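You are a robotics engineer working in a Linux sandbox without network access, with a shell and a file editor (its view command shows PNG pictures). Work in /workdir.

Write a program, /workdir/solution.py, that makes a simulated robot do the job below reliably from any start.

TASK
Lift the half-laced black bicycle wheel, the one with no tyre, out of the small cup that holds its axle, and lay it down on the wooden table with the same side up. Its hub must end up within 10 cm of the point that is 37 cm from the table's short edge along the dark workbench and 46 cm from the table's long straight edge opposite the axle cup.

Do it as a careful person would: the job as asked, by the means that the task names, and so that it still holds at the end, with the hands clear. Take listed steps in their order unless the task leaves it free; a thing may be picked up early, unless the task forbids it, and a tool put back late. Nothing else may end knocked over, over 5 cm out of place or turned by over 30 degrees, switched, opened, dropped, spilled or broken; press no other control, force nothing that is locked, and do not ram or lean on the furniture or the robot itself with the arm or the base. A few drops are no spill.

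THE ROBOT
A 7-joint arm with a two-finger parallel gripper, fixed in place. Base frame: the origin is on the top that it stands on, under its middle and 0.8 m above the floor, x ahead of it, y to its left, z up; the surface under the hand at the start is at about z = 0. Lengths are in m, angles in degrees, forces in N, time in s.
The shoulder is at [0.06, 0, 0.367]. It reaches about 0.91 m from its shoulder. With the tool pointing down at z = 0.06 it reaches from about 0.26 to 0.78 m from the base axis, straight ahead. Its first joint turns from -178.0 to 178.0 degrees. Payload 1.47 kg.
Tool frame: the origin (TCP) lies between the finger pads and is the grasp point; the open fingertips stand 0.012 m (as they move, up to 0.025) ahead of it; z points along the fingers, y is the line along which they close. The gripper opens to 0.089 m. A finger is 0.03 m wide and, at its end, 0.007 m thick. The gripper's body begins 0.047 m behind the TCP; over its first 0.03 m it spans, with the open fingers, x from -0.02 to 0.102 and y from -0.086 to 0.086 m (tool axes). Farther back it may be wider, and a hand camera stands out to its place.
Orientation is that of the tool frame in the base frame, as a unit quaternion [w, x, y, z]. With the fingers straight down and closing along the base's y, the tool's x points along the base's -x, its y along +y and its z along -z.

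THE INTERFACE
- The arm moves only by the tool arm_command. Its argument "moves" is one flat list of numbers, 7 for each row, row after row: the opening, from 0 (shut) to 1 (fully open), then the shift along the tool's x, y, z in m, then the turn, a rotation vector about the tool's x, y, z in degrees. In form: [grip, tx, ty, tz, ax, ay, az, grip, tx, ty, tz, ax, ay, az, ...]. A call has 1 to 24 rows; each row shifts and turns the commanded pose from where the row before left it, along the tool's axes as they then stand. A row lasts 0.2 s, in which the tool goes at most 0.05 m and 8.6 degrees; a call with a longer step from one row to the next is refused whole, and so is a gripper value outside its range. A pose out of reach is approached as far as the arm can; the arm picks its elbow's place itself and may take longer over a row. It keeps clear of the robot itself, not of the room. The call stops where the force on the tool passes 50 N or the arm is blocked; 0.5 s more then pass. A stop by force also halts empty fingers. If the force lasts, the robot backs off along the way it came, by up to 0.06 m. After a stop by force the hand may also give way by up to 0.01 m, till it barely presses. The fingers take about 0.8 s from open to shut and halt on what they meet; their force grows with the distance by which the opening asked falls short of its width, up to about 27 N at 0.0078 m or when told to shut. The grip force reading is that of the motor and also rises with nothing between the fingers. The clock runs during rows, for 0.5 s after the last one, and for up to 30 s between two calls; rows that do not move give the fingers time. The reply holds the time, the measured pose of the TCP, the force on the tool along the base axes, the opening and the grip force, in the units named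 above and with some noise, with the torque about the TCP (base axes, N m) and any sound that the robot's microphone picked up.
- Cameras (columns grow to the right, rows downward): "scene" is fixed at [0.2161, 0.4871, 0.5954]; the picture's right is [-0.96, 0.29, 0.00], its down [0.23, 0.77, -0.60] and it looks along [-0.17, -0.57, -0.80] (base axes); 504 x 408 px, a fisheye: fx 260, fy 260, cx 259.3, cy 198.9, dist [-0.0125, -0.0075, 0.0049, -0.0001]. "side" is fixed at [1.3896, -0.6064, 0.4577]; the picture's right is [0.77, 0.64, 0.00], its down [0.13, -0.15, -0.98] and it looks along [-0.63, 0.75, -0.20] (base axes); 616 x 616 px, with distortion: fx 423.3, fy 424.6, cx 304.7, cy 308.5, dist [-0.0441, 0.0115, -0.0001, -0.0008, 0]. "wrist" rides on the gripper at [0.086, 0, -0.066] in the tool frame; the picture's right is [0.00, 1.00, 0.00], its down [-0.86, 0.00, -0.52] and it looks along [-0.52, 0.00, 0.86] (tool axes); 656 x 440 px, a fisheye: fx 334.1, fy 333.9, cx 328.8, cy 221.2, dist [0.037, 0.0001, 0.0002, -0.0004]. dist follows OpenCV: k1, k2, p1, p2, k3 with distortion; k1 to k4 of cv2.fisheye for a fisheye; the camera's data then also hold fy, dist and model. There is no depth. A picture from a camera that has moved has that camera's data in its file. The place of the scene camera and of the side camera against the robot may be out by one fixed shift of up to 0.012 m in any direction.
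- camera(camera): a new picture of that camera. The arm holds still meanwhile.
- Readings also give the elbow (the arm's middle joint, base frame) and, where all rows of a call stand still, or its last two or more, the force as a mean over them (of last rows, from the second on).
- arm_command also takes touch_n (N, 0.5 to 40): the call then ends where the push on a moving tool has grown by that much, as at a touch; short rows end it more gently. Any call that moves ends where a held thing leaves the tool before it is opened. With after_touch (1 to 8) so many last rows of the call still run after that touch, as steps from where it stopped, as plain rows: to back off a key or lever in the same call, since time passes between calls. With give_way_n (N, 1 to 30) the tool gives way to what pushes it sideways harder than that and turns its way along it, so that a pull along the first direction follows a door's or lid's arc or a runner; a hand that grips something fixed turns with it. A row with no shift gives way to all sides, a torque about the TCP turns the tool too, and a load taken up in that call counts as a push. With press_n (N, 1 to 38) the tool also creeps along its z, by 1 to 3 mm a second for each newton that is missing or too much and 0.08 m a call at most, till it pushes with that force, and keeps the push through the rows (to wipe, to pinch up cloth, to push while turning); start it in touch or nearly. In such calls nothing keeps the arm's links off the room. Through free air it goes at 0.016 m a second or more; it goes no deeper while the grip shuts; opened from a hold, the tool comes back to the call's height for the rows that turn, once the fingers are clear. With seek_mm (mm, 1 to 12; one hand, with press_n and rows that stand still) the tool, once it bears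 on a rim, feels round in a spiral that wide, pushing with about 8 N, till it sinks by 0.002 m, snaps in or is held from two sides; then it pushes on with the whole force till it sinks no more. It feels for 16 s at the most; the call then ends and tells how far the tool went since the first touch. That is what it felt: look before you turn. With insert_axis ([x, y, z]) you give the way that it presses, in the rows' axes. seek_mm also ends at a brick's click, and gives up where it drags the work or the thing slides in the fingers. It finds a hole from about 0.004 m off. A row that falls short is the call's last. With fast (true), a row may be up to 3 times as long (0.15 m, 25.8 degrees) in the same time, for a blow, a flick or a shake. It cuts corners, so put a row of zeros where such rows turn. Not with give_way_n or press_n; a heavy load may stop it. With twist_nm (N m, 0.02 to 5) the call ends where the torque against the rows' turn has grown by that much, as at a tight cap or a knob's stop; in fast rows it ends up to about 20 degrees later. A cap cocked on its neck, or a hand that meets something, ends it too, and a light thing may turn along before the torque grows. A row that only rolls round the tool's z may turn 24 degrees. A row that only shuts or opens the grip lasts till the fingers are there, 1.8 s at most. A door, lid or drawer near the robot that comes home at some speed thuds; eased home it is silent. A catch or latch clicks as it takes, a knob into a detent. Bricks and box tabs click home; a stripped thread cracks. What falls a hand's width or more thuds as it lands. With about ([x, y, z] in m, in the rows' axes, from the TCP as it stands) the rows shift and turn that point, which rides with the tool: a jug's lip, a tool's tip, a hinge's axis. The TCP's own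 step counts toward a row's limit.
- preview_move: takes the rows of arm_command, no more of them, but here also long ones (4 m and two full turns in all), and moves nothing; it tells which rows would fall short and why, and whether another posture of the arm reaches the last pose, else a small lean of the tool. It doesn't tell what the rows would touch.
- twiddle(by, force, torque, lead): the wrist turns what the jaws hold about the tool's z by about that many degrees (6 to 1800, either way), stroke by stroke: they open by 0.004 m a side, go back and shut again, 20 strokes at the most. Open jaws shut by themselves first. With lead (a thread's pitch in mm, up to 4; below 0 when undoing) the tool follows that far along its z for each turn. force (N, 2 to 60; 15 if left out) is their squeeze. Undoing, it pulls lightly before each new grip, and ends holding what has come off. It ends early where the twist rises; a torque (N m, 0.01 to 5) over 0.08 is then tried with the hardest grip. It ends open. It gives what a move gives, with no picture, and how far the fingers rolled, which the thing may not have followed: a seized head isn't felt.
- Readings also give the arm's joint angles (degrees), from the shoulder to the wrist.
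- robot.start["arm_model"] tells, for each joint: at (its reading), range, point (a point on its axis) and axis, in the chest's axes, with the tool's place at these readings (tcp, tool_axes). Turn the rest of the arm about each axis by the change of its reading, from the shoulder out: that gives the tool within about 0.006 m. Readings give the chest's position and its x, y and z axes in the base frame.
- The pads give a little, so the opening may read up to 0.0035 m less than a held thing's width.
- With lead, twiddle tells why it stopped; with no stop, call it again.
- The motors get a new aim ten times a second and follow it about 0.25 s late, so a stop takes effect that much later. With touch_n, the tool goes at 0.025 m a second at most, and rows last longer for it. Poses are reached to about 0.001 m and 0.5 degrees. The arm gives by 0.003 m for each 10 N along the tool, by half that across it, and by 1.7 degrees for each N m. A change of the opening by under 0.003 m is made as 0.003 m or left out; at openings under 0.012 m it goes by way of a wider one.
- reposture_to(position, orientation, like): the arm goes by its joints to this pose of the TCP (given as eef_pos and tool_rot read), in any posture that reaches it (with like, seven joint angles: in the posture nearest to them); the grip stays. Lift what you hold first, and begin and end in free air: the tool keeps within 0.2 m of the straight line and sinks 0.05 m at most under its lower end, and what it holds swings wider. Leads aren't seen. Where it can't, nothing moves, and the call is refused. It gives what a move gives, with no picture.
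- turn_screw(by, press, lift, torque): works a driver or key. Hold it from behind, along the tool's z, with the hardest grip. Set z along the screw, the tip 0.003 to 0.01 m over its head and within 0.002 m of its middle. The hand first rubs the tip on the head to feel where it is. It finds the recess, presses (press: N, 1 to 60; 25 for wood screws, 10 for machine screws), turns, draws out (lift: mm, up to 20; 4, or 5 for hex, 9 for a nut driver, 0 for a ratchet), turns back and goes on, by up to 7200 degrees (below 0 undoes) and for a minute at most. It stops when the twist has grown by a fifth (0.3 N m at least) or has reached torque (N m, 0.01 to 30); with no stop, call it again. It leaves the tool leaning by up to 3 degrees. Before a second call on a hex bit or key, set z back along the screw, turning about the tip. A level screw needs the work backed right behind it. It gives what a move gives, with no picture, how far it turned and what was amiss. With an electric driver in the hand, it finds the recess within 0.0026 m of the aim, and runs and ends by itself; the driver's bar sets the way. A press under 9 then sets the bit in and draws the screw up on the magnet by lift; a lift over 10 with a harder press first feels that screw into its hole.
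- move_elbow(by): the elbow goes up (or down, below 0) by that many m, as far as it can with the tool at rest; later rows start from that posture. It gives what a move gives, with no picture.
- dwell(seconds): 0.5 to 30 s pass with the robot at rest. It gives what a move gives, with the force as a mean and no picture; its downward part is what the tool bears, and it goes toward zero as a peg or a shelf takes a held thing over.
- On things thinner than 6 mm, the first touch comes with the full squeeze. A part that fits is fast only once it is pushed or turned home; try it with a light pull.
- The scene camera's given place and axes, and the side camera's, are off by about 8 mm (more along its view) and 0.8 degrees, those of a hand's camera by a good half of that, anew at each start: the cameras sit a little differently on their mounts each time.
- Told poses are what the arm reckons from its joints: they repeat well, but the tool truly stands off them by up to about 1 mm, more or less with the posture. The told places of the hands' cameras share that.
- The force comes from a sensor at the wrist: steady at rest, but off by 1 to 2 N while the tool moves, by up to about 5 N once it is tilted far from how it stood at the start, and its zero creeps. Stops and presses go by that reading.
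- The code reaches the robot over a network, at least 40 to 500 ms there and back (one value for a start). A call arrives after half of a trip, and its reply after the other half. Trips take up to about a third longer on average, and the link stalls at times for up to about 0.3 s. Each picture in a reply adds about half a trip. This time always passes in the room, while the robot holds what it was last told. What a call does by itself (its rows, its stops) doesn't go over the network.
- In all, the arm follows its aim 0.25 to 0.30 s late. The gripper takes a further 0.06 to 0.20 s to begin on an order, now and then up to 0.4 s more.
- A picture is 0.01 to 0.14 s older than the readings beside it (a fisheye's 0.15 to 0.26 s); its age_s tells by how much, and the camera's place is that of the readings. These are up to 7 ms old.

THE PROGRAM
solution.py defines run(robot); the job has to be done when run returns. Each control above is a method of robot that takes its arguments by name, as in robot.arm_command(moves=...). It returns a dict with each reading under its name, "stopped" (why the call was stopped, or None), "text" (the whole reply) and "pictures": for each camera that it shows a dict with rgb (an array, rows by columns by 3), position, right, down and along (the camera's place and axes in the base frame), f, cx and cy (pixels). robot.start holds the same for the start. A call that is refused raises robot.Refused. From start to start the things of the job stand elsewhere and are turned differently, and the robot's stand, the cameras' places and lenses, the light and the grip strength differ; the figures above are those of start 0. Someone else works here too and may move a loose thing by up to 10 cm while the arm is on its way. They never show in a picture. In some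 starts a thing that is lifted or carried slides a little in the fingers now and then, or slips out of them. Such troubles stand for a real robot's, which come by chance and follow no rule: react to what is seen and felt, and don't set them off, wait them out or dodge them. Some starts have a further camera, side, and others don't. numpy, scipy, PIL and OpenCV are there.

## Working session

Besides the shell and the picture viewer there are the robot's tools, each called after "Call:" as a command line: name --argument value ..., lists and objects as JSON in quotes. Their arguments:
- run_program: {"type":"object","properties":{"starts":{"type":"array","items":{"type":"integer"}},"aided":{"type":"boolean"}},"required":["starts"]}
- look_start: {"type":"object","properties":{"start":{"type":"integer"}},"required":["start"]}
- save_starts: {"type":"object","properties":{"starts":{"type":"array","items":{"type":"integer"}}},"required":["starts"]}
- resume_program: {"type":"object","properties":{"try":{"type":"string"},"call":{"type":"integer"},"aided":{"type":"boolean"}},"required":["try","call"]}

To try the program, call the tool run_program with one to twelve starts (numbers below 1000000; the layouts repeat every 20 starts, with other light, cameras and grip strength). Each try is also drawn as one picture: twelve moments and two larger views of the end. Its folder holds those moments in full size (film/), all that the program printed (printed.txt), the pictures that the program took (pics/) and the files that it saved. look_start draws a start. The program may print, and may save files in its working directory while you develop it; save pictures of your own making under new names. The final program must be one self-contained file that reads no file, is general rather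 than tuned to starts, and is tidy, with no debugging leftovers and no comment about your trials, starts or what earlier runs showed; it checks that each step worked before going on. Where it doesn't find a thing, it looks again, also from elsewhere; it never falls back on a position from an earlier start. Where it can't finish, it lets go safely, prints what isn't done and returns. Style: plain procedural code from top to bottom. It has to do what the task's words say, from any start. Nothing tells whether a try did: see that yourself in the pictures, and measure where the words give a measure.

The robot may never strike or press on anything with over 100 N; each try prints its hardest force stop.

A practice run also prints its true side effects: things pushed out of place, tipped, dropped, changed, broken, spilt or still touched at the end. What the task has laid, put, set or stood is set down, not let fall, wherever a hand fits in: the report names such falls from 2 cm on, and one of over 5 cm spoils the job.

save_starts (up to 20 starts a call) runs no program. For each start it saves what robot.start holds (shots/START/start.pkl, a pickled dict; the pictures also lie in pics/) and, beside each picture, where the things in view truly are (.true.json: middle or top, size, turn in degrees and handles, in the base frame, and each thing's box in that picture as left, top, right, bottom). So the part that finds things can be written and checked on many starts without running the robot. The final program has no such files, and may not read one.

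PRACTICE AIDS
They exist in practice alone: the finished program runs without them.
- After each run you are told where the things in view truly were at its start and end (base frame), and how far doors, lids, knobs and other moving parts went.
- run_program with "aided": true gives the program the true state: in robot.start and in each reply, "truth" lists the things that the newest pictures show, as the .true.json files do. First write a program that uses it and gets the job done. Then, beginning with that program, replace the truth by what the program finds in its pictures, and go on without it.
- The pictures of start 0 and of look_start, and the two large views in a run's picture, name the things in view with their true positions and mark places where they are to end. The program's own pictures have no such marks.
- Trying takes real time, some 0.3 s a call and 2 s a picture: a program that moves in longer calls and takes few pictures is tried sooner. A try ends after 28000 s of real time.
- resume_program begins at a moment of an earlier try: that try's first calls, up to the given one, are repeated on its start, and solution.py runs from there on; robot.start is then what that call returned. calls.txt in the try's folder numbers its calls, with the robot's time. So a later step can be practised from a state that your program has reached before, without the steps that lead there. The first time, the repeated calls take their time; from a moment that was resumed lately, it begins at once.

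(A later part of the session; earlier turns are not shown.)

Call:
run_program --starts '[4210,4211,4212,4213,4214,4215,4216,4217,4218,4219]'

```text
start 4210: the program ran to its end; ended at 122 s after 77 calls; force stops 0; side effects: none; picture: runs/022_start4210/film.png
truly, at the start (base frame, m): bicycle wheel middle [0.69, 0.15, 0.077], turned -64.0 degrees; lacing table top [0.262, -0.064, 0.0], turned -45.0 degrees
truly, at the end (base frame, m): bicycle wheel middle [0.514, -0.16, 0.074], turned -64.0 degrees; lacing table top [0.262, -0.064, 0.0], turned -45.0 degrees
Done: the wheel lies on the table, its hub 0.1 cm from the goal.

start 4211: the program ran to its end; ended at 144 s after 77 calls; force stops 0; side effects: none; picture: runs/022_start4211/film.png
truly, at the start (base frame, m): bicycle wheel middle [0.69, 0.15, 0.077], turned -64.0 degrees; lacing table top [0.262, -0.064, 0.0], turned -45.0 degrees
truly, at the end (base frame, m): bicycle wheel middle [0.51, -0.166, 0.074], turned -68.0 degrees; lacing table top [0.262, -0.064, 0.0], turned -45.0 degrees
Done: the wheel lies on the table, its hub 0.6 cm from the goal.

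start 4212: the program ran to its end; ended at 187 s after 116 calls; force stops 0; side effects: none; picture: runs/022_start4212/film.png
truly, at the start (base frame, m): bicycle wheel middle [0.655, 0.115, 0.077], turned -64.0 degrees; lacing table top [0.226, -0.099, 0.0], turned -45.0 degrees
truly, at the end (base frame, m): bicycle wheel middle [0.499, -0.194, 0.074], turned -66.0 degrees; lacing table top [0.226, -0.099, 0.0], turned -45.0 degrees
The wheel has not been laid at its place yet.
Done: the wheel lies on the table, its hub 2.1 cm from the goal.

start 4213: the program ran to its end; ended at 138 s after 77 calls; force stops 0; side effects: none; picture: runs/022_start4213/film.png
truly, at the start (base frame, m): bicycle wheel middle [0.69, 0.15, 0.077], turned -64.0 degrees; lacing table top [0.262, -0.064, 0.0], turned -45.0 degrees
truly, at the end (base frame, m): bicycle wheel middle [0.513, -0.162, 0.074], turned -65.0 degrees; lacing table top [0.262, -0.064, 0.0], turned -45.0 degrees
Done: the wheel lies on the table, its hub 0.2 cm from the goal.

start 4214: the program ran to its end; ended at 120 s after 77 calls; force stops 0; side effects: none; picture: runs/022_start4214/film.png
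truly, at the start (base frame, m): bicycle wheel middle [0.69, 0.079, 0.077], turned -64.0 degrees; lacing table top [0.262, -0.134, 0.0], turned -45.0 degrees
truly, at the end (base frame, m): bicycle wheel middle [0.513, -0.235, 0.074], turned -65.0 degrees; lacing table top [0.262, -0.134, 0.0], turned -45.0 degrees
Done: the wheel lies on the table, its hub 0.3 cm from the goal.

start 4215: the program ran to its end; ended at 119 s after 73 calls; force stops 0; side effects: none; picture: runs/022_start4215/film.png
truly, at the start (base frame, m): bicycle wheel middle [0.619, 0.15, 0.077], turned -64.0 degrees; lacing table top [0.191, -0.064, 0.0], turned -45.0 degrees
truly, at the end (base frame, m): bicycle wheel middle [0.487, -0.156, 0.074], turned -65.0 degrees; lacing table top [0.191, -0.064, 0.0], turned -45.0 degrees
Done: the wheel lies on the table, its hub 4.6 cm from the goal.

start 4216: the program ran to its end; ended at 125 s after 79 calls; force stops 0; side effects: none; picture: runs/022_start4216/film.png
truly, at the start (base frame, m): bicycle wheel middle [0.69, 0.221, 0.077], turned -64.0 degrees; lacing table top [0.262, 0.007, 0.0], turned -45.0 degrees
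truly, at the end (base frame, m): bicycle wheel middle [0.512, -0.094, 0.074], turned -66.0 degrees; lacing table top [0.262, 0.007, 0.0], turned -45.0 degrees
Done: the wheel lies on the table, its hub 0.4 cm from the goal.

start 4217: the program ran to its end; ended at 134 s after 77 calls; force stops 0; side effects: none; picture: runs/022_start4217/film.png
truly, at the start (base frame, m): bicycle wheel middle [0.69, 0.079, 0.077], turned -64.0 degrees; lacing table top [0.262, -0.134, 0.0], turned -45.0 degrees; nipple dish middle [0.163, 0.177, 0.011], turned -45.0 degrees
truly, at the end (base frame, m): bicycle wheel middle [0.518, -0.244, 0.074], turned -65.0 degrees; lacing table top [0.262, -0.134, 0.0], turned -45.0 degrees
Done: the wheel lies on the table, its hub 1.0 cm from the goal.

start 4218: the program ran to its end; ended at 130 s after 79 calls; force stops 0; side effects: none; picture: runs/022_start4218/film.png
truly, at the start (base frame, m): bicycle wheel middle [0.761, 0.15, 0.077], turned -64.0 degrees; lacing table top [0.332, -0.064, 0.0], turned -45.0 degrees; nipple dish middle [0.233, 0.248, 0.011], turned -45.0 degrees
truly, at the end (base frame, m): bicycle wheel middle [0.585, -0.162, 0.074], turned -65.0 degrees; lacing table top [0.332, -0.064, 0.0], turned -45.0 degrees
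Done: the wheel lies on the table, its hub 0.2 cm from the goal.

start 4219: the program ran to its end; ended at 125 s after 79 calls; force stops 0; side effects: none; picture: runs/022_start4219/film.png
truly, at the start (base frame, m): bicycle wheel middle [0.725, 0.114, 0.077], turned -64.0 degrees; lacing table top [0.297, -0.099, 0.0], turned -45.0 degrees; bottle cap middle [0.127, 0.311, 0.089], turned -45.0 degrees; spoke box lid middle [0.206, 0.432, 0.058], turned to 115.0 degrees (shut 0.0, open 150.0); nipple dish middle [0.198, 0.212, 0.011], turned -45.0 degrees; oil bottle middle [0.127, 0.311, 0.047], turned -45.0 degrees; spoke box middle [0.18, 0.407, 0.015], turned -45.0 degrees; spare spoke middle [0.191, 0.417, 0.005], turned -139.0 degrees; spare spoke middle [0.184, 0.41, 0.005], turned -139.0 degrees
truly, at the end (base frame, m): bicycle wheel middle [0.548, -0.198, 0.074], turned -65.0 degrees; lacing table top [0.297, -0.099, 0.0], turned -45.0 degrees
truly, parts that move: spoke box lid turns from 0 (shut) to 150 (open) degrees: 115 at the start, 115 to 115 on the way, 115 at the end
Done: the wheel lies on the table, its hub 0.1 cm from the goal.
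```

Call:
run_program --starts '[73120,73121,73122,73123,73124,73125,73126,73127,73128,73129]'

```text
start 73120: the program ran to its end; ended at 134 s after 77 calls; force stops 0; side effects: none; picture: runs/023_start73120/film.png
truly, at the start (base frame, m): bicycle wheel middle [0.69, 0.15, 0.077], turned -64.0 degrees; lacing table top [0.262, -0.064, 0.0], turned -45.0 degrees
truly, at the end (base frame, m): bicycle wheel middle [0.512, -0.16, 0.074], turned -65.0 degrees; lacing table top [0.262, -0.064, 0.0], turned -45.0 degrees
Done: the wheel lies on the table, its hub 0.1 cm from the goal.

start 73121: the program ran to its end; ended at 125 s after 77 calls; force stops 0; side effects: none; picture: runs/023_start73121/film.png
truly, at the start (base frame, m): bicycle wheel middle [0.69, 0.15, 0.077], turned -64.0 degrees; lacing table top [0.262, -0.064, 0.0], turned -45.0 degrees; nipple dish middle [0.163, 0.248, 0.011], turned -45.0 degrees
truly, at the end (base frame, m): bicycle wheel middle [0.512, -0.161, 0.074], turned -65.0 degrees; lacing table top [0.262, -0.064, 0.0], turned -45.0 degrees
Done: the wheel lies on the table, its hub 0.1 cm from the goal.

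start 73122: the program ran to its end; ended at 203 s after 118 calls; force stops 0; side effects: none; picture: runs/023_start73122/film.png
truly, at the start (base frame, m): bicycle wheel middle [0.655, 0.185, 0.077], turned -64.0 degrees; lacing table top [0.226, -0.028, 0.0], turned -45.0 degrees; nipple dish middle [0.127, 0.283, 0.011], turned -45.0 degrees; spoke box lid middle [0.135, 0.503, 0.058], turned to 115.0 degrees (shut 0.0, open 150.0); bottle cap middle [0.056, 0.382, 0.089], turned -45.0 degrees
truly, at the end (base frame, m): bicycle wheel middle [0.502, -0.117, 0.074], turned -65.0 degrees; lacing table top [0.226, -0.028, 0.0], turned -45.0 degrees
truly, parts that move: spoke box lid turns from 0 (shut) to 150 (open) degrees: 115 at the start, 115 to 115 on the way, 115 at the end
The wheel has not been laid at its place yet.
Done: the wheel lies on the table, its hub 2.7 cm from the goal.

start 73123: the program ran to its end; ended at 124 s after 77 calls; force stops 0; side effects: none; picture: runs/023_start73123/film.png
truly, at the start (base frame, m): bicycle wheel middle [0.69, 0.15, 0.077], turned -64.0 degrees; lacing table top [0.262, -0.064, 0.0], turned -45.0 degrees; nipple dish middle [0.163, 0.247, 0.011], turned -45.0 degrees; bottle cap middle [0.092, 0.346, 0.089], turned -45.0 degrees
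truly, at the end (base frame, m): bicycle wheel middle [0.511, -0.168, 0.074], turned -65.0 degrees; lacing table top [0.262, -0.064, 0.0], turned -45.0 degrees
Done: the wheel lies on the table, its hub 0.2 cm from the goal.

start 73124: the program ran to its end; ended at 133 s after 79 calls; force stops 0; side effects: none; picture: runs/023_start73124/film.png
truly, at the start (base frame, m): bicycle wheel middle [0.655, 0.115, 0.077], turned -64.0 degrees; lacing table top [0.226, -0.099, 0.0], turned -45.0 degrees
truly, at the end (base frame, m): bicycle wheel middle [0.503, -0.199, 0.074], turned -66.0 degrees; lacing table top [0.226, -0.099, 0.0], turned -45.0 degrees
Done: the wheel lies on the table, its hub 2.6 cm from the goal.

start 73125: the program ran to its end; ended at 131 s after 77 calls; force stops 0; side effects: none; picture: runs/023_start73125/film.png
truly, at the start (base frame, m): bicycle wheel middle [0.69, 0.15, 0.077], turned -64.0 degrees; lacing table top [0.262, -0.064, 0.0], turned -45.0 degrees
truly, at the end (base frame, m): bicycle wheel middle [0.514, -0.163, 0.074], turned -65.0 degrees; lacing table top [0.262, -0.064, 0.0], turned -45.0 degrees
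Done: the wheel lies on the table, its hub 0.3 cm from the goal.

start 73126: the program ran to its end; ended at 129 s after 77 calls; force stops 0; side effects: none; picture: runs/023_start73126/film.png
truly, at the start (base frame, m): bicycle wheel middle [0.725, 0.115, 0.077], turned -64.0 degrees; lacing table top [0.297, -0.099, 0.0], turned -45.0 degrees
truly, at the end (base frame, m): bicycle wheel middle [0.547, -0.198, 0.074], turned -65.0 degrees; lacing table top [0.297, -0.099, 0.0], turned -45.0 degrees
Done: the wheel lies on the table, its hub 0.1 cm from the goal.

start 73127: the program ran to its end; ended at 117 s after 79 calls; force stops 0; side effects: none; picture: runs/023_start73127/film.png
truly, at the start (base frame, m): bicycle wheel middle [0.619, 0.15, 0.077], turned -64.0 degrees; lacing table top [0.191, -0.064, 0.0], turned -45.0 degrees
truly, at the end (base frame, m): bicycle wheel middle [0.485, -0.154, 0.074], turned -65.0 degrees; lacing table top [0.191, -0.064, 0.0], turned -45.0 degrees
Done: the wheel lies on the table, its hub 4.4 cm from the goal.

start 73128: the program ran to its end; ended at 142 s after 77 calls; force stops 0; side effects: none; picture: runs/023_start73128/film.png
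truly, at the start (base frame, m): bicycle wheel middle [0.655, 0.185, 0.077], turned -64.0 degrees; lacing table top [0.226, -0.028, 0.0], turned -45.0 degrees
truly, at the end (base frame, m): bicycle wheel middle [0.51, -0.116, 0.074], turned -66.0 degrees; lacing table top [0.226, -0.028, 0.0], turned -45.0 degrees
Done: the wheel lies on the table, its hub 3.4 cm from the goal.

start 73129: the program ran to its end; ended at 116 s after 73 calls; force stops 0; side effects: none; picture: runs/023_start73129/film.png
truly, at the start (base frame, m): bicycle wheel middle [0.619, 0.15, 0.077], turned -64.0 degrees; lacing table top [0.191, -0.064, 0.0], turned -45.0 degrees
truly, at the end (base frame, m): bicycle wheel middle [0.493, -0.159, 0.074], turned -66.0 degrees; lacing table top [0.191, -0.064, 0.0], turned -45.0 degrees
Done: the wheel lies on the table, its hub 5.2 cm from the goal.
```

```bash
cd /workdir && ls runs/023_start73122; cut -c1-220 runs/023_start73122/calls.txt | sed -n 18,62p; echo; cut -c1-220 runs/022_start4212/calls.txt | sed -n 18,60p
```

```text
calls.txt
film
film.png
pics
printed.txt
solution.py
18 33.2 s dwell
19 33.5 s camera
20 37.5 s arm_command
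21 38.8 s dwell
22 39.0 s camera
23 40.7 s arm_command
24 43.4 s arm_command
25 44.6 s dwell
26 46.5 s arm_command
27 47.7 s dwell
28 48.0 s camera
29 50.5 s arm_command
30 51.7 s dwell
31 53.0 s dwell
32 54.3 s dwell
33 55.8 s arm_command
34 56.8 s arm_command
35 59.2 s arm_command
36 62.0 s dwell
37 63.6 s arm_command
38 65.7 s arm_command
39 67.4 s arm_command
40 68.6 s arm_command
41 71.6 s reposture_to
42 72.8 s dwell
43 73.1 s camera
44 76.7 s arm_command
45 78.0 s dwell
46 78.3 s camera
47 81.1 s arm_command
48 82.4 s dwell
49 82.7 s camera
50 88.0 s arm_command
51 89.3 s dwell
52 89.5 s camera
53 92.9 s arm_command
54 96.2 s arm_command
55 97.4 s dwell
56 97.7 s camera
57 100.9 s dwell
58 101.1 s camera
59 102.9 s arm_command
60 104.2 s dwell
61 104.5 s camera
62 106.0 s arm_command

18 30.8 s dwell
19 31.0 s camera
20 35.2 s arm_command
21 36.4 s dwell
22 36.6 s camera
23 38.0 s arm_command
24 40.5 s arm_command
25 41.7 s dwell
26 43.4 s arm_command
27 44.6 s dwell
28 44.7 s camera
29 46.8 s arm_command
30 48.0 s dwell
31 49.1 s dwell
32 50.3 s dwell
33 51.4 s arm_command
34 52.4 s arm_command
35 54.4 s arm_command
36 57.1 s dwell
37 58.8 s arm_command
38 60.9 s arm_command
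39 62.4 s arm_command
40 63.6 s arm_command
41 66.3 s reposture_to
42 67.5 s dwell
43 67.6 s camera
44 71.1 s arm_command
45 72.2 s dwell
46 72.5 s camera
47 75.1 s arm_command
48 76.3 s dwell
49 76.5 s camera
50 80.5 s arm_command
51 81.7 s dwell
52 81.8 s camera
53 85.0 s arm_command
54 88.2 s arm_command
55 89.3 s dwell
56 89.5 s camera
57 92.6 s dwell
58 92.7 s camera
59 94.6 s arm_command
60 95.7 s dwell
```

View /workdir/runs/023_start73122/film.png

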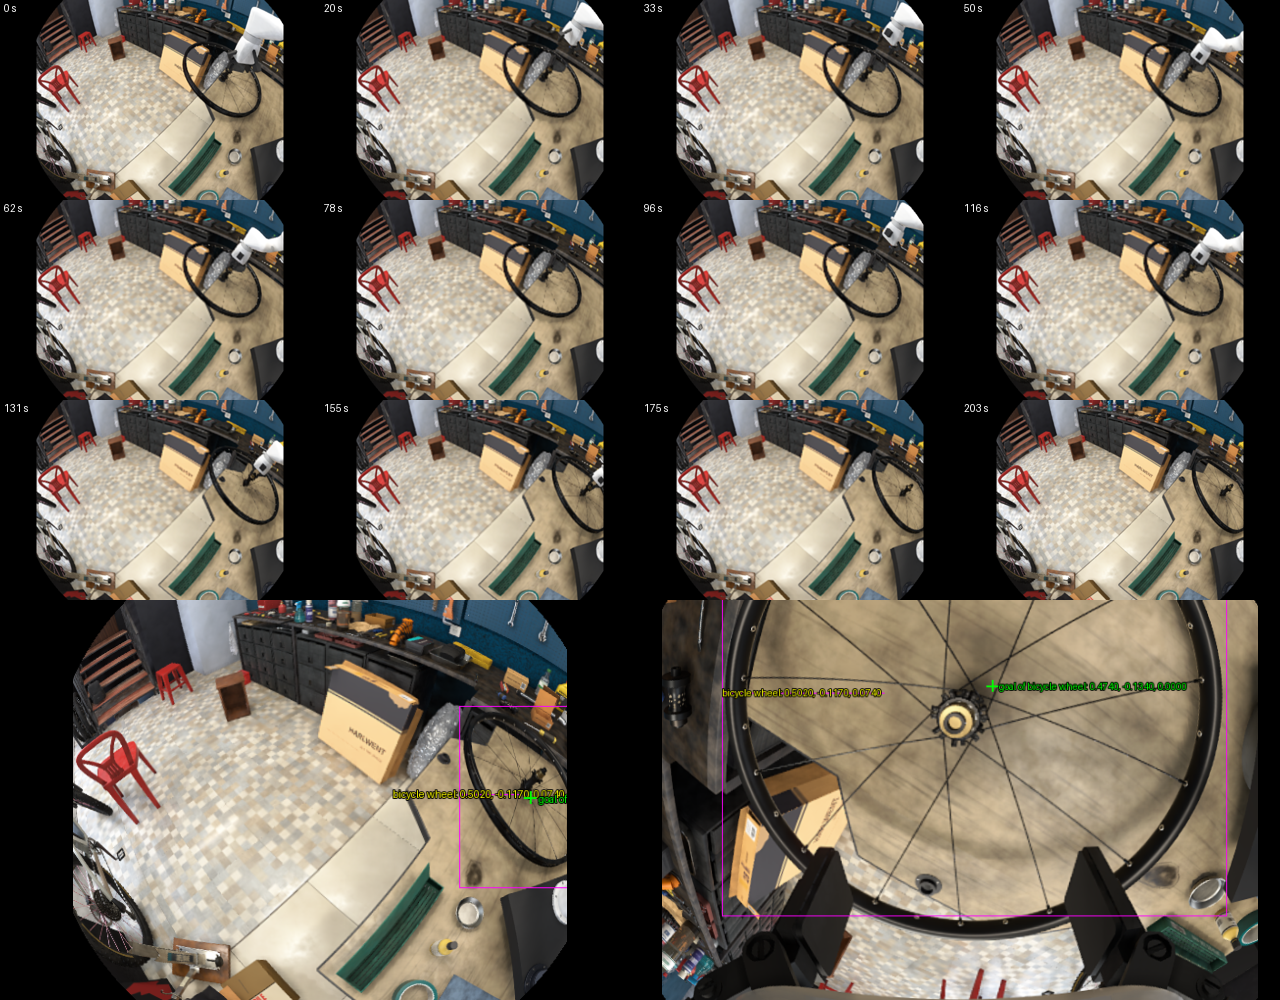

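View /workdir/runs/022_start4212/film.png

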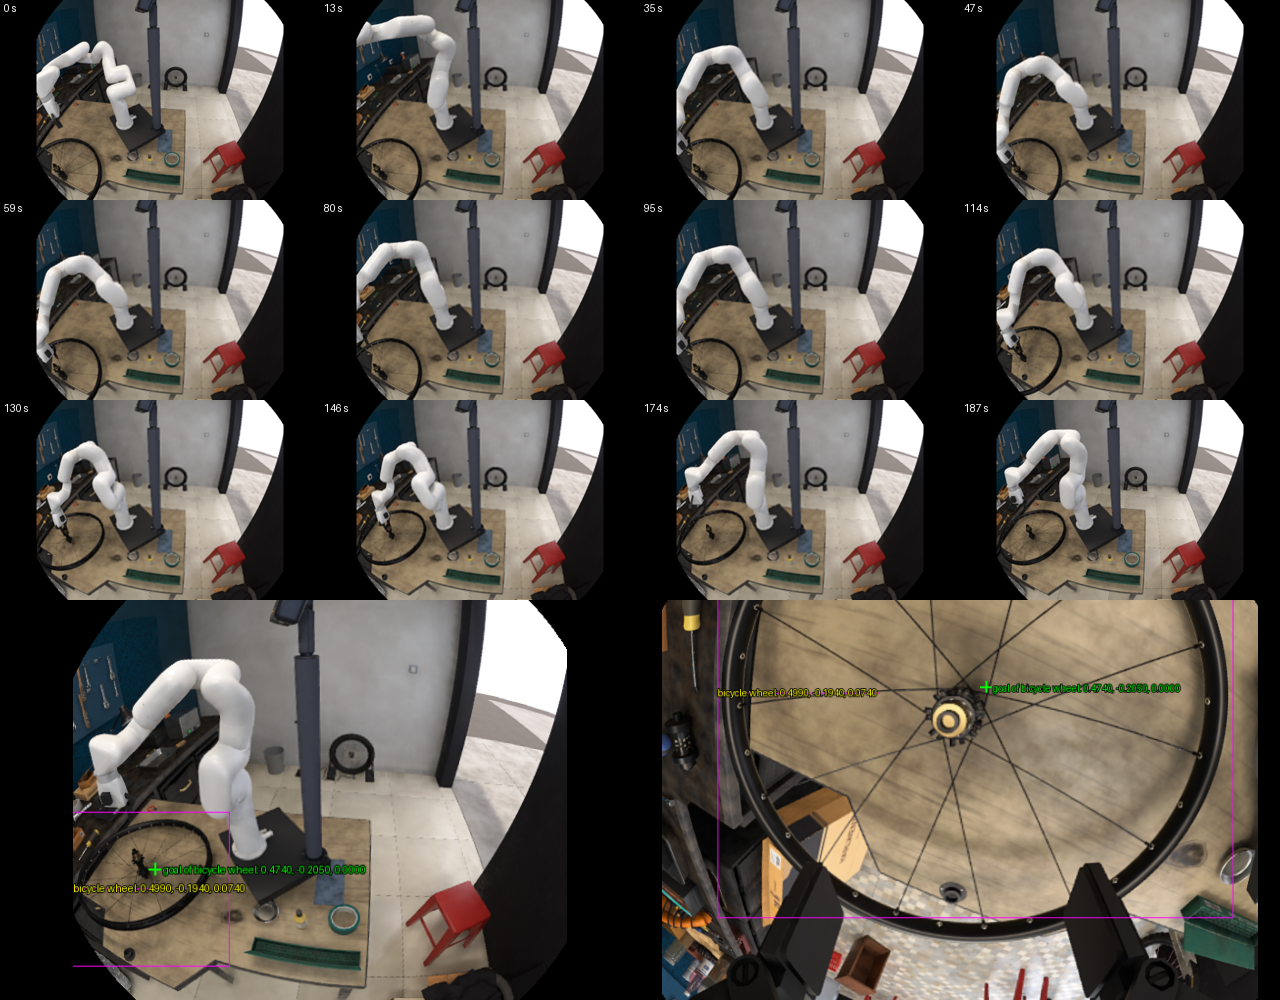

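Call:
run_program --starts '[615030,615031,615032,615033,615034,615035,615036,615037,615038,615039,902341,902343]'

```text
start 615030: the program ran to its end; ended at 121 s after 77 calls; force stops 0; side effects: none; picture: runs/024_start615030/film.png
truly, at the start (base frame, m): bicycle wheel middle [0.69, 0.15, 0.077], turned -64.0 degrees; lacing table top [0.262, -0.064, 0.0], turned -45.0 degrees
truly, at the end (base frame, m): bicycle wheel middle [0.513, -0.162, 0.074], turned -65.0 degrees; lacing table top [0.262, -0.064, 0.0], turned -45.0 degrees
Done: the wheel lies on the table, its hub 0.1 cm from the goal.

start 615031: the program ran to its end; ended at 124 s after 77 calls; force stops 0; side effects: none; picture: runs/024_start615031/film.png
truly, at the start (base frame, m): bicycle wheel middle [0.69, 0.15, 0.077], turned -64.0 degrees; lacing table top [0.262, -0.064, 0.0], turned -45.0 degrees
truly, at the end (base frame, m): bicycle wheel middle [0.519, -0.167, 0.074], turned -65.0 degrees; lacing table top [0.262, -0.064, 0.0], turned -45.0 degrees
Done: the wheel lies on the table, its hub 0.9 cm from the goal.

start 615032: the program ran to its end; ended at 120 s after 73 calls; force stops 0; side effects: none; picture: runs/024_start615032/film.png
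truly, at the start (base frame, m): bicycle wheel middle [0.655, 0.115, 0.077], turned -64.0 degrees; lacing table top [0.226, -0.099, 0.0], turned -45.0 degrees
truly, at the end (base frame, m): bicycle wheel middle [0.497, -0.194, 0.074], turned -65.0 degrees; lacing table top [0.226, -0.099, 0.0], turned -45.0 degrees
Done: the wheel lies on the table, its hub 2.0 cm from the goal.

start 615033: the program ran to its end; ended at 221 s after 121 calls; force stops 0; side effects: none; picture: runs/024_start615033/film.png
truly, at the start (base frame, m): bicycle wheel middle [0.69, 0.15, 0.077], turned -64.0 degrees; lacing table top [0.262, -0.064, 0.0], turned -45.0 degrees
truly, at the end (base frame, m): bicycle wheel middle [0.517, -0.168, 0.074], turned -68.0 degrees; lacing table top [0.262, -0.064, 0.0], turned -45.0 degrees
The wheel has not been laid at its place yet.
Done: the wheel lies on the table, its hub 0.9 cm from the goal.

start 615034: the program ran to its end; ended at 122 s after 79 calls; force stops 0; side effects: none; picture: runs/024_start615034/film.png
truly, at the start (base frame, m): bicycle wheel middle [0.69, 0.079, 0.077], turned -64.0 degrees; lacing table top [0.262, -0.134, 0.0], turned -45.0 degrees; spoke box lid middle [0.171, 0.397, 0.058], turned to 115.0 degrees (shut 0.0, open 150.0); bottle cap middle [0.092, 0.276, 0.089], turned -45.0 degrees; nipple dish middle [0.163, 0.177, 0.011], turned -45.0 degrees; oil bottle middle [0.092, 0.276, 0.047], turned -45.0 degrees; spoke box middle [0.145, 0.371, 0.015], turned -45.0 degrees; spare spoke middle [0.155, 0.382, 0.005], turned -139.0 degrees; spare spoke middle [0.148, 0.375, 0.005], turned -139.0 degrees; spare spoke middle [0.141, 0.368, 0.005], turned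 -139.0 degrees; spare spoke middle [0.134, 0.361, 0.005], turned -139.0 degrees
truly, at the end (base frame, m): bicycle wheel middle [0.521, -0.236, 0.074], turned -65.0 degrees; lacing table top [0.262, -0.134, 0.0], turned -45.0 degrees
truly, parts that move: spoke box lid turns from 0 (shut) to 150 (open) degrees: 115 at the start, 115 to 115 on the way, 115 at the end
Done: the wheel lies on the table, its hub 0.9 cm from the goal.

start 615035: the program ran to its end; ended at 243 s after 134 calls; force stops 0; side effects: wheel tipped; wheel on the floor; picture: runs/024_start615035/film.png
truly, at the start (base frame, m): bicycle wheel middle [0.619, 0.15, 0.077], turned -64.0 degrees; lacing table top [0.191, -0.064, 0.0], turned -45.0 degrees
truly, at the end (base frame, m): bicycle wheel middle [0.85, 0.354, -0.726], turned 166.0 degrees; lacing table top [0.191, -0.064, 0.0], turned -45.0 degrees
The wheel has not been laid at its place yet.
Not done: the wheel is not known to lie at its place, because it was not found at rest in the pictures.

start 615036: the program ran to its end; ended at 148 s after 79 calls; force stops 0; side effects: none; picture: runs/024_start615036/film.png
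truly, at the start (base frame, m): bicycle wheel middle [0.69, 0.221, 0.077], turned -64.0 degrees; lacing table top [0.262, 0.007, 0.0], turned -45.0 degrees
truly, at the end (base frame, m): bicycle wheel middle [0.512, -0.092, 0.074], turned -64.0 degrees; lacing table top [0.262, 0.007, 0.0], turned -45.0 degrees
Done: the wheel lies on the table, its hub 0.0 cm from the goal.

start 615037: the program ran to its end; ended at 126 s after 77 calls; force stops 0; side effects: none; picture: runs/024_start615037/film.png
truly, at the start (base frame, m): bicycle wheel middle [0.69, 0.079, 0.077], turned -64.0 degrees; lacing table top [0.262, -0.134, 0.0], turned -45.0 degrees; nipple dish middle [0.163, 0.177, 0.011], turned -45.0 degrees; bottle cap middle [0.092, 0.276, 0.089], turned -45.0 degrees
truly, at the end (base frame, m): bicycle wheel middle [0.52, -0.239, 0.074], turned -65.0 degrees; lacing table top [0.262, -0.134, 0.0], turned -45.0 degrees
Done: the wheel lies on the table, its hub 1.0 cm from the goal.

start 615038: the program ran to its end; ended at 147 s after 77 calls; force stops 0; side effects: none; picture: runs/024_start615038/film.png
truly, at the start (base frame, m): bicycle wheel middle [0.761, 0.15, 0.077], turned -64.0 degrees; lacing table top [0.332, -0.064, 0.0], turned -45.0 degrees
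truly, at the end (base frame, m): bicycle wheel middle [0.584, -0.162, 0.074], turned -65.0 degrees; lacing table top [0.332, -0.064, 0.0], turned -45.0 degrees
Done: the wheel lies on the table, its hub 0.1 cm from the goal.

start 615039: the program ran to its end; ended at 115 s after 77 calls; force stops 0; side effects: none; picture: runs/024_start615039/film.png
truly, at the start (base frame, m): bicycle wheel middle [0.725, 0.115, 0.077], turned -64.0 degrees; lacing table top [0.297, -0.099, 0.0], turned -45.0 degrees
truly, at the end (base frame, m): bicycle wheel middle [0.561, -0.181, 0.074], turned -71.0 degrees; lacing table top [0.297, -0.099, 0.0], turned -45.0 degrees
Done: the wheel lies on the table, its hub 2.0 cm from the goal.

start 902341: the program ran to its end; ended at 119 s after 77 calls; force stops 0; side effects: none; picture: runs/024_start902341/film.png
truly, at the start (base frame, m): bicycle wheel middle [0.69, 0.15, 0.077], turned -64.0 degrees; lacing table top [0.262, -0.064, 0.0], turned -45.0 degrees
truly, at the end (base frame, m): bicycle wheel middle [0.512, -0.162, 0.074], turned -65.0 degrees; lacing table top [0.262, -0.064, 0.0], turned -45.0 degrees
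Done: the wheel lies on the table, its hub 0.2 cm from the goal.

start 902343: the program ran to its end; ended at 119 s after 77 calls; force stops 0; side effects: none; picture: runs/024_start902343/film.png
truly, at the start (base frame, m): bicycle wheel middle [0.69, 0.15, 0.077], turned -64.0 degrees; lacing table top [0.262, -0.064, 0.0], turned -45.0 degrees
truly, at the end (base frame, m): bicycle wheel middle [0.517, -0.169, 0.074], turned -66.0 degrees; lacing table top [0.262, -0.064, 0.0], turned -45.0 degrees
Done: the wheel lies on the table, its hub 0.7 cm from the goal.
```

View /workdir/runs/024_start615035/film.png

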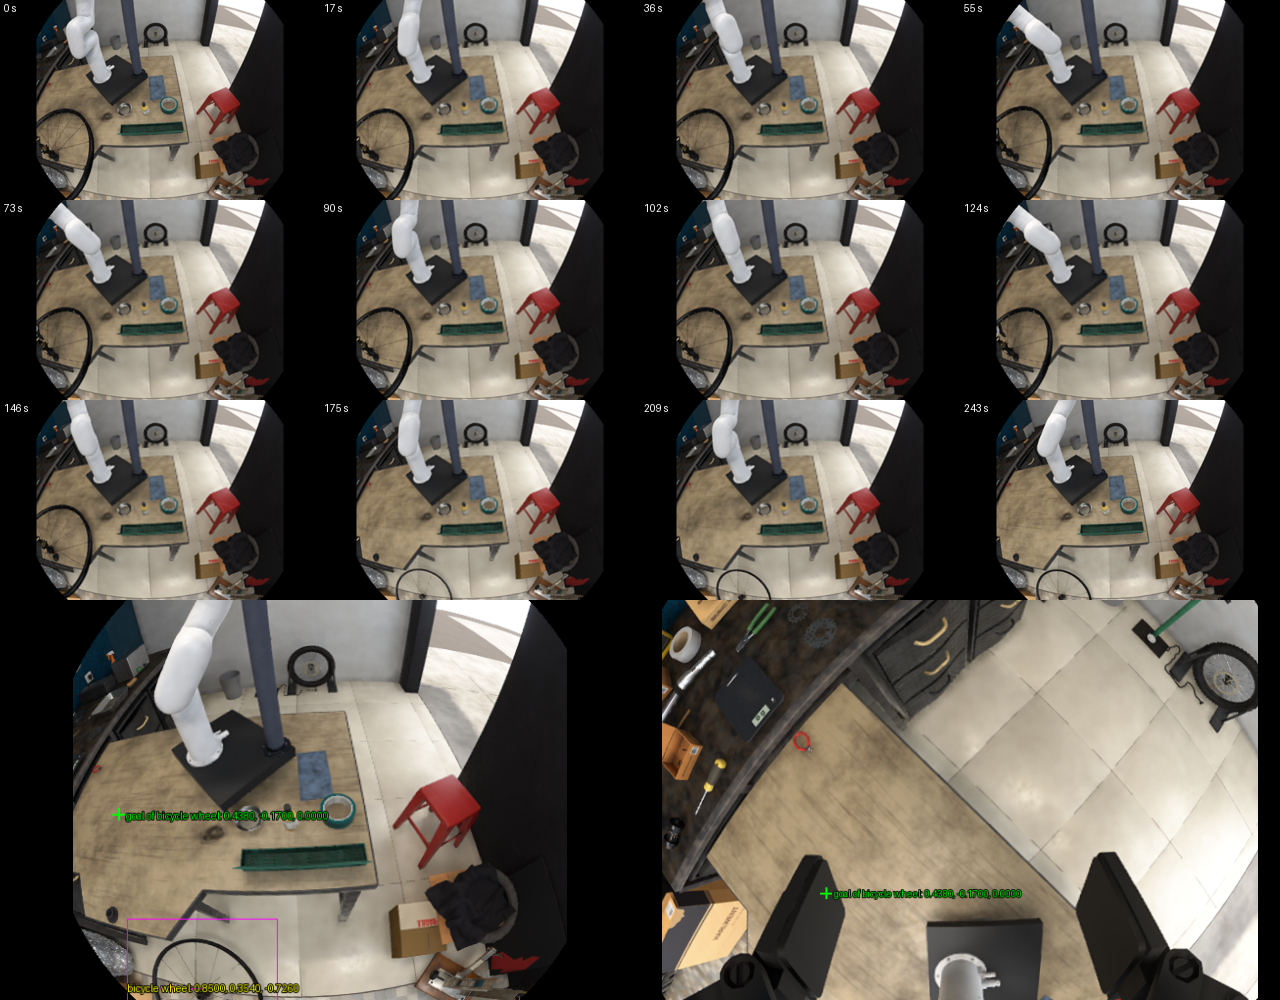

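```bash
cd /workdir && cat runs/024_start615035/calls.txt | tr '\n' ';' ; echo; ls runs/024_start615035/pics runs/024_start615035/film; cat my/mont2.py; cat my/t10.py
```

```text
1 1.2 s arm_command;2 5.2 s reposture_to;3 6.6 s dwell;4 7.1 s camera;5 10.0 s arm_command;6 11.4 s dwell;7 11.8 s camera;8 14.8 s arm_command;9 16.3 s dwell;10 16.7 s camera;11 21.5 s arm_command;12 22.9 s dwell;13 23.4 s camera;14 27.0 s arm_command;15 30.3 s arm_command;16 31.8 s dwell;17 32.2 s camera;18 36.0 s dwell;19 36.5 s camera;20 41.0 s arm_command;21 42.4 s dwell;22 42.9 s camera;23 44.6 s arm_command;24 47.4 s arm_command;25 48.7 s dwell;26 51.2 s arm_command;27 52.6 s dwell;28 53.1 s camera;29 55.2 s arm_command;30 56.6 s dwell;31 58.0 s dwell;32 58.4 s camera;33 60.3 s arm_command;34 61.7 s dwell;35 63.0 s dwell;36 64.5 s dwell;37 65.8 s arm_command;38 67.0 s arm_command;39 70.0 s arm_command;40 72.9 s dwell;41 74.6 s arm_command;42 76.9 s arm_command;43 78.7 s arm_command;44 80.2 s arm_command;45 83.3 s reposture_to;46 84.7 s dwell;47 85.1 s camera;48 88.3 s arm_command;49 89.7 s dwell;50 90.1 s camera;51 93.8 s arm_command;52 95.2 s dwell;53 95.6 s camera;54 100.1 s arm_command;55 101.5 s dwell;56 101.9 s camera;57 105.7 s arm_command;58 109.2 s arm_command;59 110.7 s dwell;60 111.0 s camera;61 114.5 s dwell;62 114.9 s camera;63 116.9 s arm_command;64 118.4 s dwell;65 118.8 s camera;66 120.5 s arm_command;67 123.5 s arm_command;68 124.9 s dwell;69 127.6 s arm_command;70 129.0 s dwell;71 129.4 s camera;72 131.5 s arm_command;73 132.9 s dwell;74 134.3 s dwell;75 134.8 s camera;76 137.6 s arm_command;77 139.0 s dwell;78 140.9 s arm_command;79 143.3 s arm_command;80 145.1 s arm_command;81 146.4 s arm_command;82 149.3 s reposture_to;83 150.8 s dwell;84 151.2 s camera;85 155.0 s arm_command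;86 156.4 s dwell;87 156.8 s camera;88 159.8 s arm_command;89 161.2 s dwell;90 161.6 s camera;91 165.0 s reposture_to;92 166.5 s dwell;93 166.9 s camera;94 169.8 s arm_command;95 171.2 s dwell;96 171.6 s camera;97 174.6 s arm_command;98 176.1 s dwell;99 176.5 s camera;100 179.8 s reposture_to;101 181.2 s dwell;102 181.6 s camera;103 184.9 s arm_command;104 186.4 s dwell;105 186.9 s camera;106 190.2 s arm_command;107 191.7 s dwell;108 192.1 s camera;109 195.9 s arm_command;110 197.4 s dwell;111 197.8 s camera;112 203.1 s reposture_to;113 204.5 s dwell;114 204.9 s camera;115 208.7 s arm_command;116 210.1 s dwell;117 210.6 s camera;118 213.5 s arm_command;119 214.9 s dwell;120 215.4 s camera;121 218.8 s reposture_to;122 220.2 s dwell;123 220.7 s camera;124 223.9 s arm_command;125 225.4 s dwell;126 225.8 s camera;127 229.1 s arm_command;128 230.5 s dwell;129 230.9 s camera;130 234.5 s arm_command;131 236.0 s dwell;132 236.4 s camera;133 240.7 s arm_command;134 242.9 s arm_command;
runs/024_start615035/film:
00_0s.png
01_17s.png
02_36s.png
03_55s.png
04_73s.png
05_90s.png
06_102s.png
07_124s.png
08_146s.png
09_175s.png
10_209s.png
11_243s.png

runs/024_start615035/pics:
000_scene.json
000_scene.png
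000_side.json
000_side.png
000_wrist.json
000_wrist.png
005_wrist.json
005_wrist.png
009_wrist.json
009_wrist.png
012_wrist.json
012_wrist.png
017_wrist.json
017_wrist.png
022_wrist.json
022_wrist.png
025_wrist.json
025_wrist.png
029_wrist.json
029_wrist.png
036_wrist.json
036_wrist.png
041_wrist.json
041_wrist.png
061_wrist.json
061_wrist.png
064_wrist.json
064_wrist.png
069_wrist.json
069_wrist.png
073_wrist.json
073_wrist.png
078_wrist.json
078_wrist.png
080_wrist.json
080_wrist.png
084_wrist.json
084_wrist.png
091_wrist.json
091_wrist.png
096_wrist.json
096_wrist.png
107_wrist.json
107_wrist.png
111_wrist.json
111_wrist.png
114_wrist.json
114_wrist.png
118_wrist.json
118_wrist.png
121_wrist.json
121_wrist.png
125_wrist.json
125_wrist.png
128_wrist.json
128_wrist.png
132_wrist.json
132_wrist.png
135_wrist.json
135_wrist.png
139_wrist.json
139_wrist.png
142_wrist.json
142_wrist.png
146_wrist.json
146_wrist.png
149_wrist.json
149_wrist.png
153_wrist.json
153_wrist.png
156_wrist.json
156_wrist.png
159_wrist.json
159_wrist.png
163_wrist.json
163_wrist.png
import sys,glob,cv2,numpy as np
d=sys.argv[1]; out=sys.argv[2]; cols=int(sys.argv[3]) if len(sys.argv)>3 else 3
sc=float(sys.argv[4]) if len(sys.argv)>4 else 1
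fs=sorted(glob.glob(d+'/pics/*wrist.png'))
ims=[]
for f in fs:
    im=cv2.imread(f); im=cv2.resize(im,None,fx=sc,fy=sc,interpolation=cv2.INTER_AREA); cv2.putText(im,f.split('/')[-1][:3],(5,25),0,0.8,(0,255,255),2); ims.append(im)
while len(ims)%cols: ims.append(np.zeros_like(ims[0]))
cv2.imwrite(out,np.vstack([np.hstack(ims[i:i+cols]) for i in range(0,len(ims),cols)]))
import sys,glob; sys.path.insert(0,'my')
import numpy as np, cv2, geo
rows=[]
for d in sys.argv[2:]:
    ims=[]
    for f in sorted(glob.glob(d+'/pics/*wrist.png')):
        p=geo.load(f)
        if p['position'][2]<0.27 and f[-13:-10]!='000':
            im=p['rgb'][200:420,260:400].astype(float)
            im=(255*(im/255)**0.6).astype(np.uint8)[:,:,::-1].copy()
            im=cv2.resize(im,None,fx=1.5,fy=1.5,interpolation=cv2.INTER_CUBIC)
            cv2.putText(im,d[-3:]+' '+f[-13:-10],(3,15),0,0.5,(0,255,255),1); ims.append(im)
    ims=ims[:7]
    while len(ims)<7: ims.append(np.zeros_like(ims[0]))
    rows.append(np.hstack(ims))
cv2.imwrite(sys.argv[1],np.vstack(rows))
```

```bash
cd /workdir && python - <<'E'
import cv2,numpy as np,glob
d='runs/024_start615035/pics/'
ims=[]
for n in ['029','036','041','061','078','080','084','091','096','107','111','114']:
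    im=cv2.imread(d+n+'_wrist.png'); im=cv2.resize(im,None,fx=0.8,fy=0.8,interpolation=cv2.INTER_AREA); cv2.putText(im,n,(5,25),0,0.8,(0,255,255),2); ims.append(im)
cv2.imwrite('my/fail35.png',np.vstack([np.hstack(ims[i:i+3]) for i in range(0,12,3)]))
E
```

```text
(no output)
```

View /workdir/my/fail35.png

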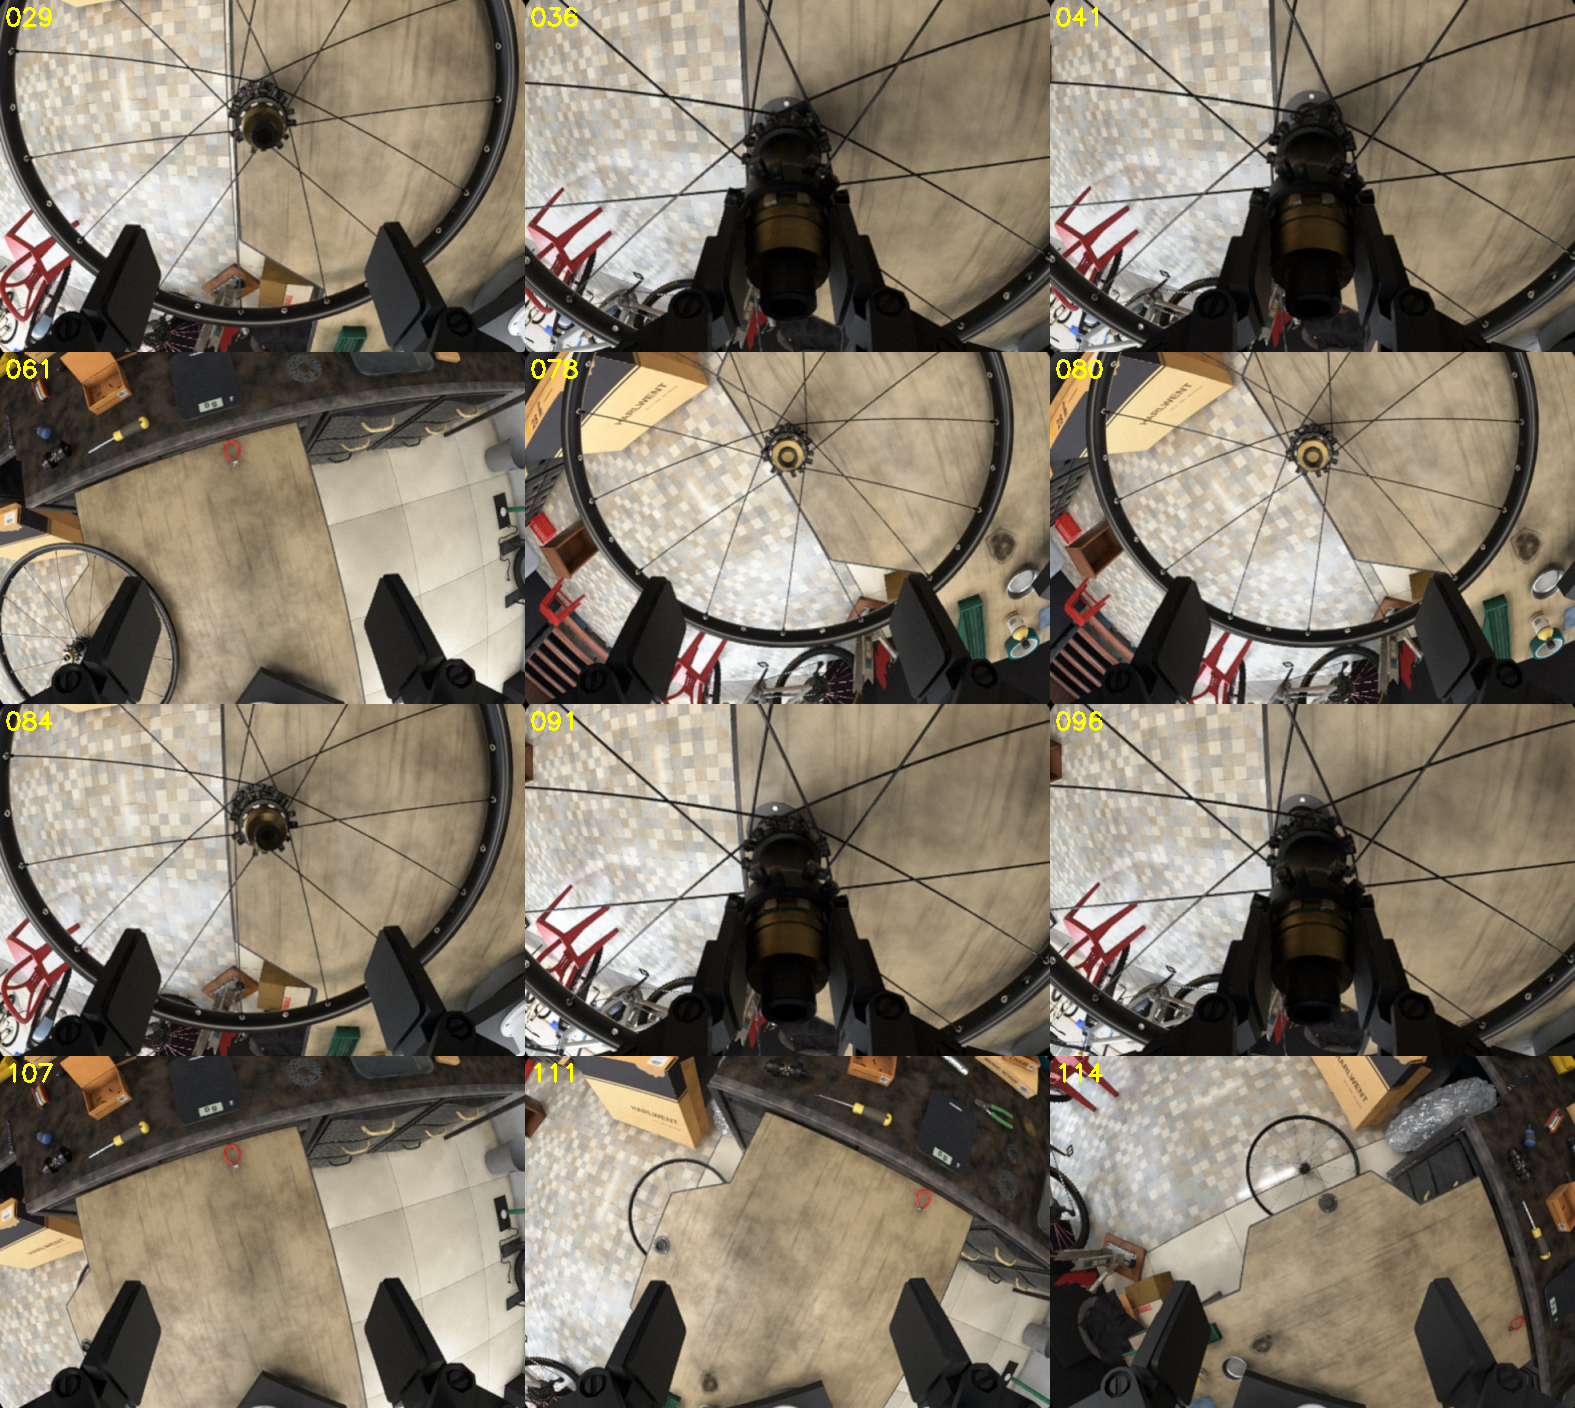

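```bash
cd /workdir && python - <<'E'
import cv2,numpy as np,glob
d='runs/024_start615035/film/'
ims=[]
for n in ['00_0s','03_55s','04_73s','06_102s','07_124s','08_146s']:
    im=cv2.imread(d+n+'.png'); h,w=im.shape[:2]; im=im[int(h*.45):,:int(w*.45)]; im=cv2.resize(im,None,fx=2.3,fy=2.3,interpolation=cv2.INTER_CUBIC); cv2.putText(im,n,(5,25),0,0.8,(0,255,255),2); ims.append(im)
cv2.imwrite('my/fail35b.png',np.vstack([np.hstack(ims[i:i+3]) for i in range(0,6,3)]))
E
cat > solution.py <<'E'
import numpy as np
def run(robot):
    s = robot.start
    print({k: v for k, v in s.items() if k in ("time_s","eef_pos","force","torque","opening","grasp_force","stopped","sound","text")})
    for i in range(8):
        r = robot.camera(camera="wrist")
        print([t for t in r.get("truth", []) if "wheel" in str(t)[:80]])
        r = robot.dwell(seconds=1.5)
        print(r["time_s"], r["eef_pos"], r["force"], r["torque"], r["opening"], r.get("sound"))
E
```

```text
(no output)
```

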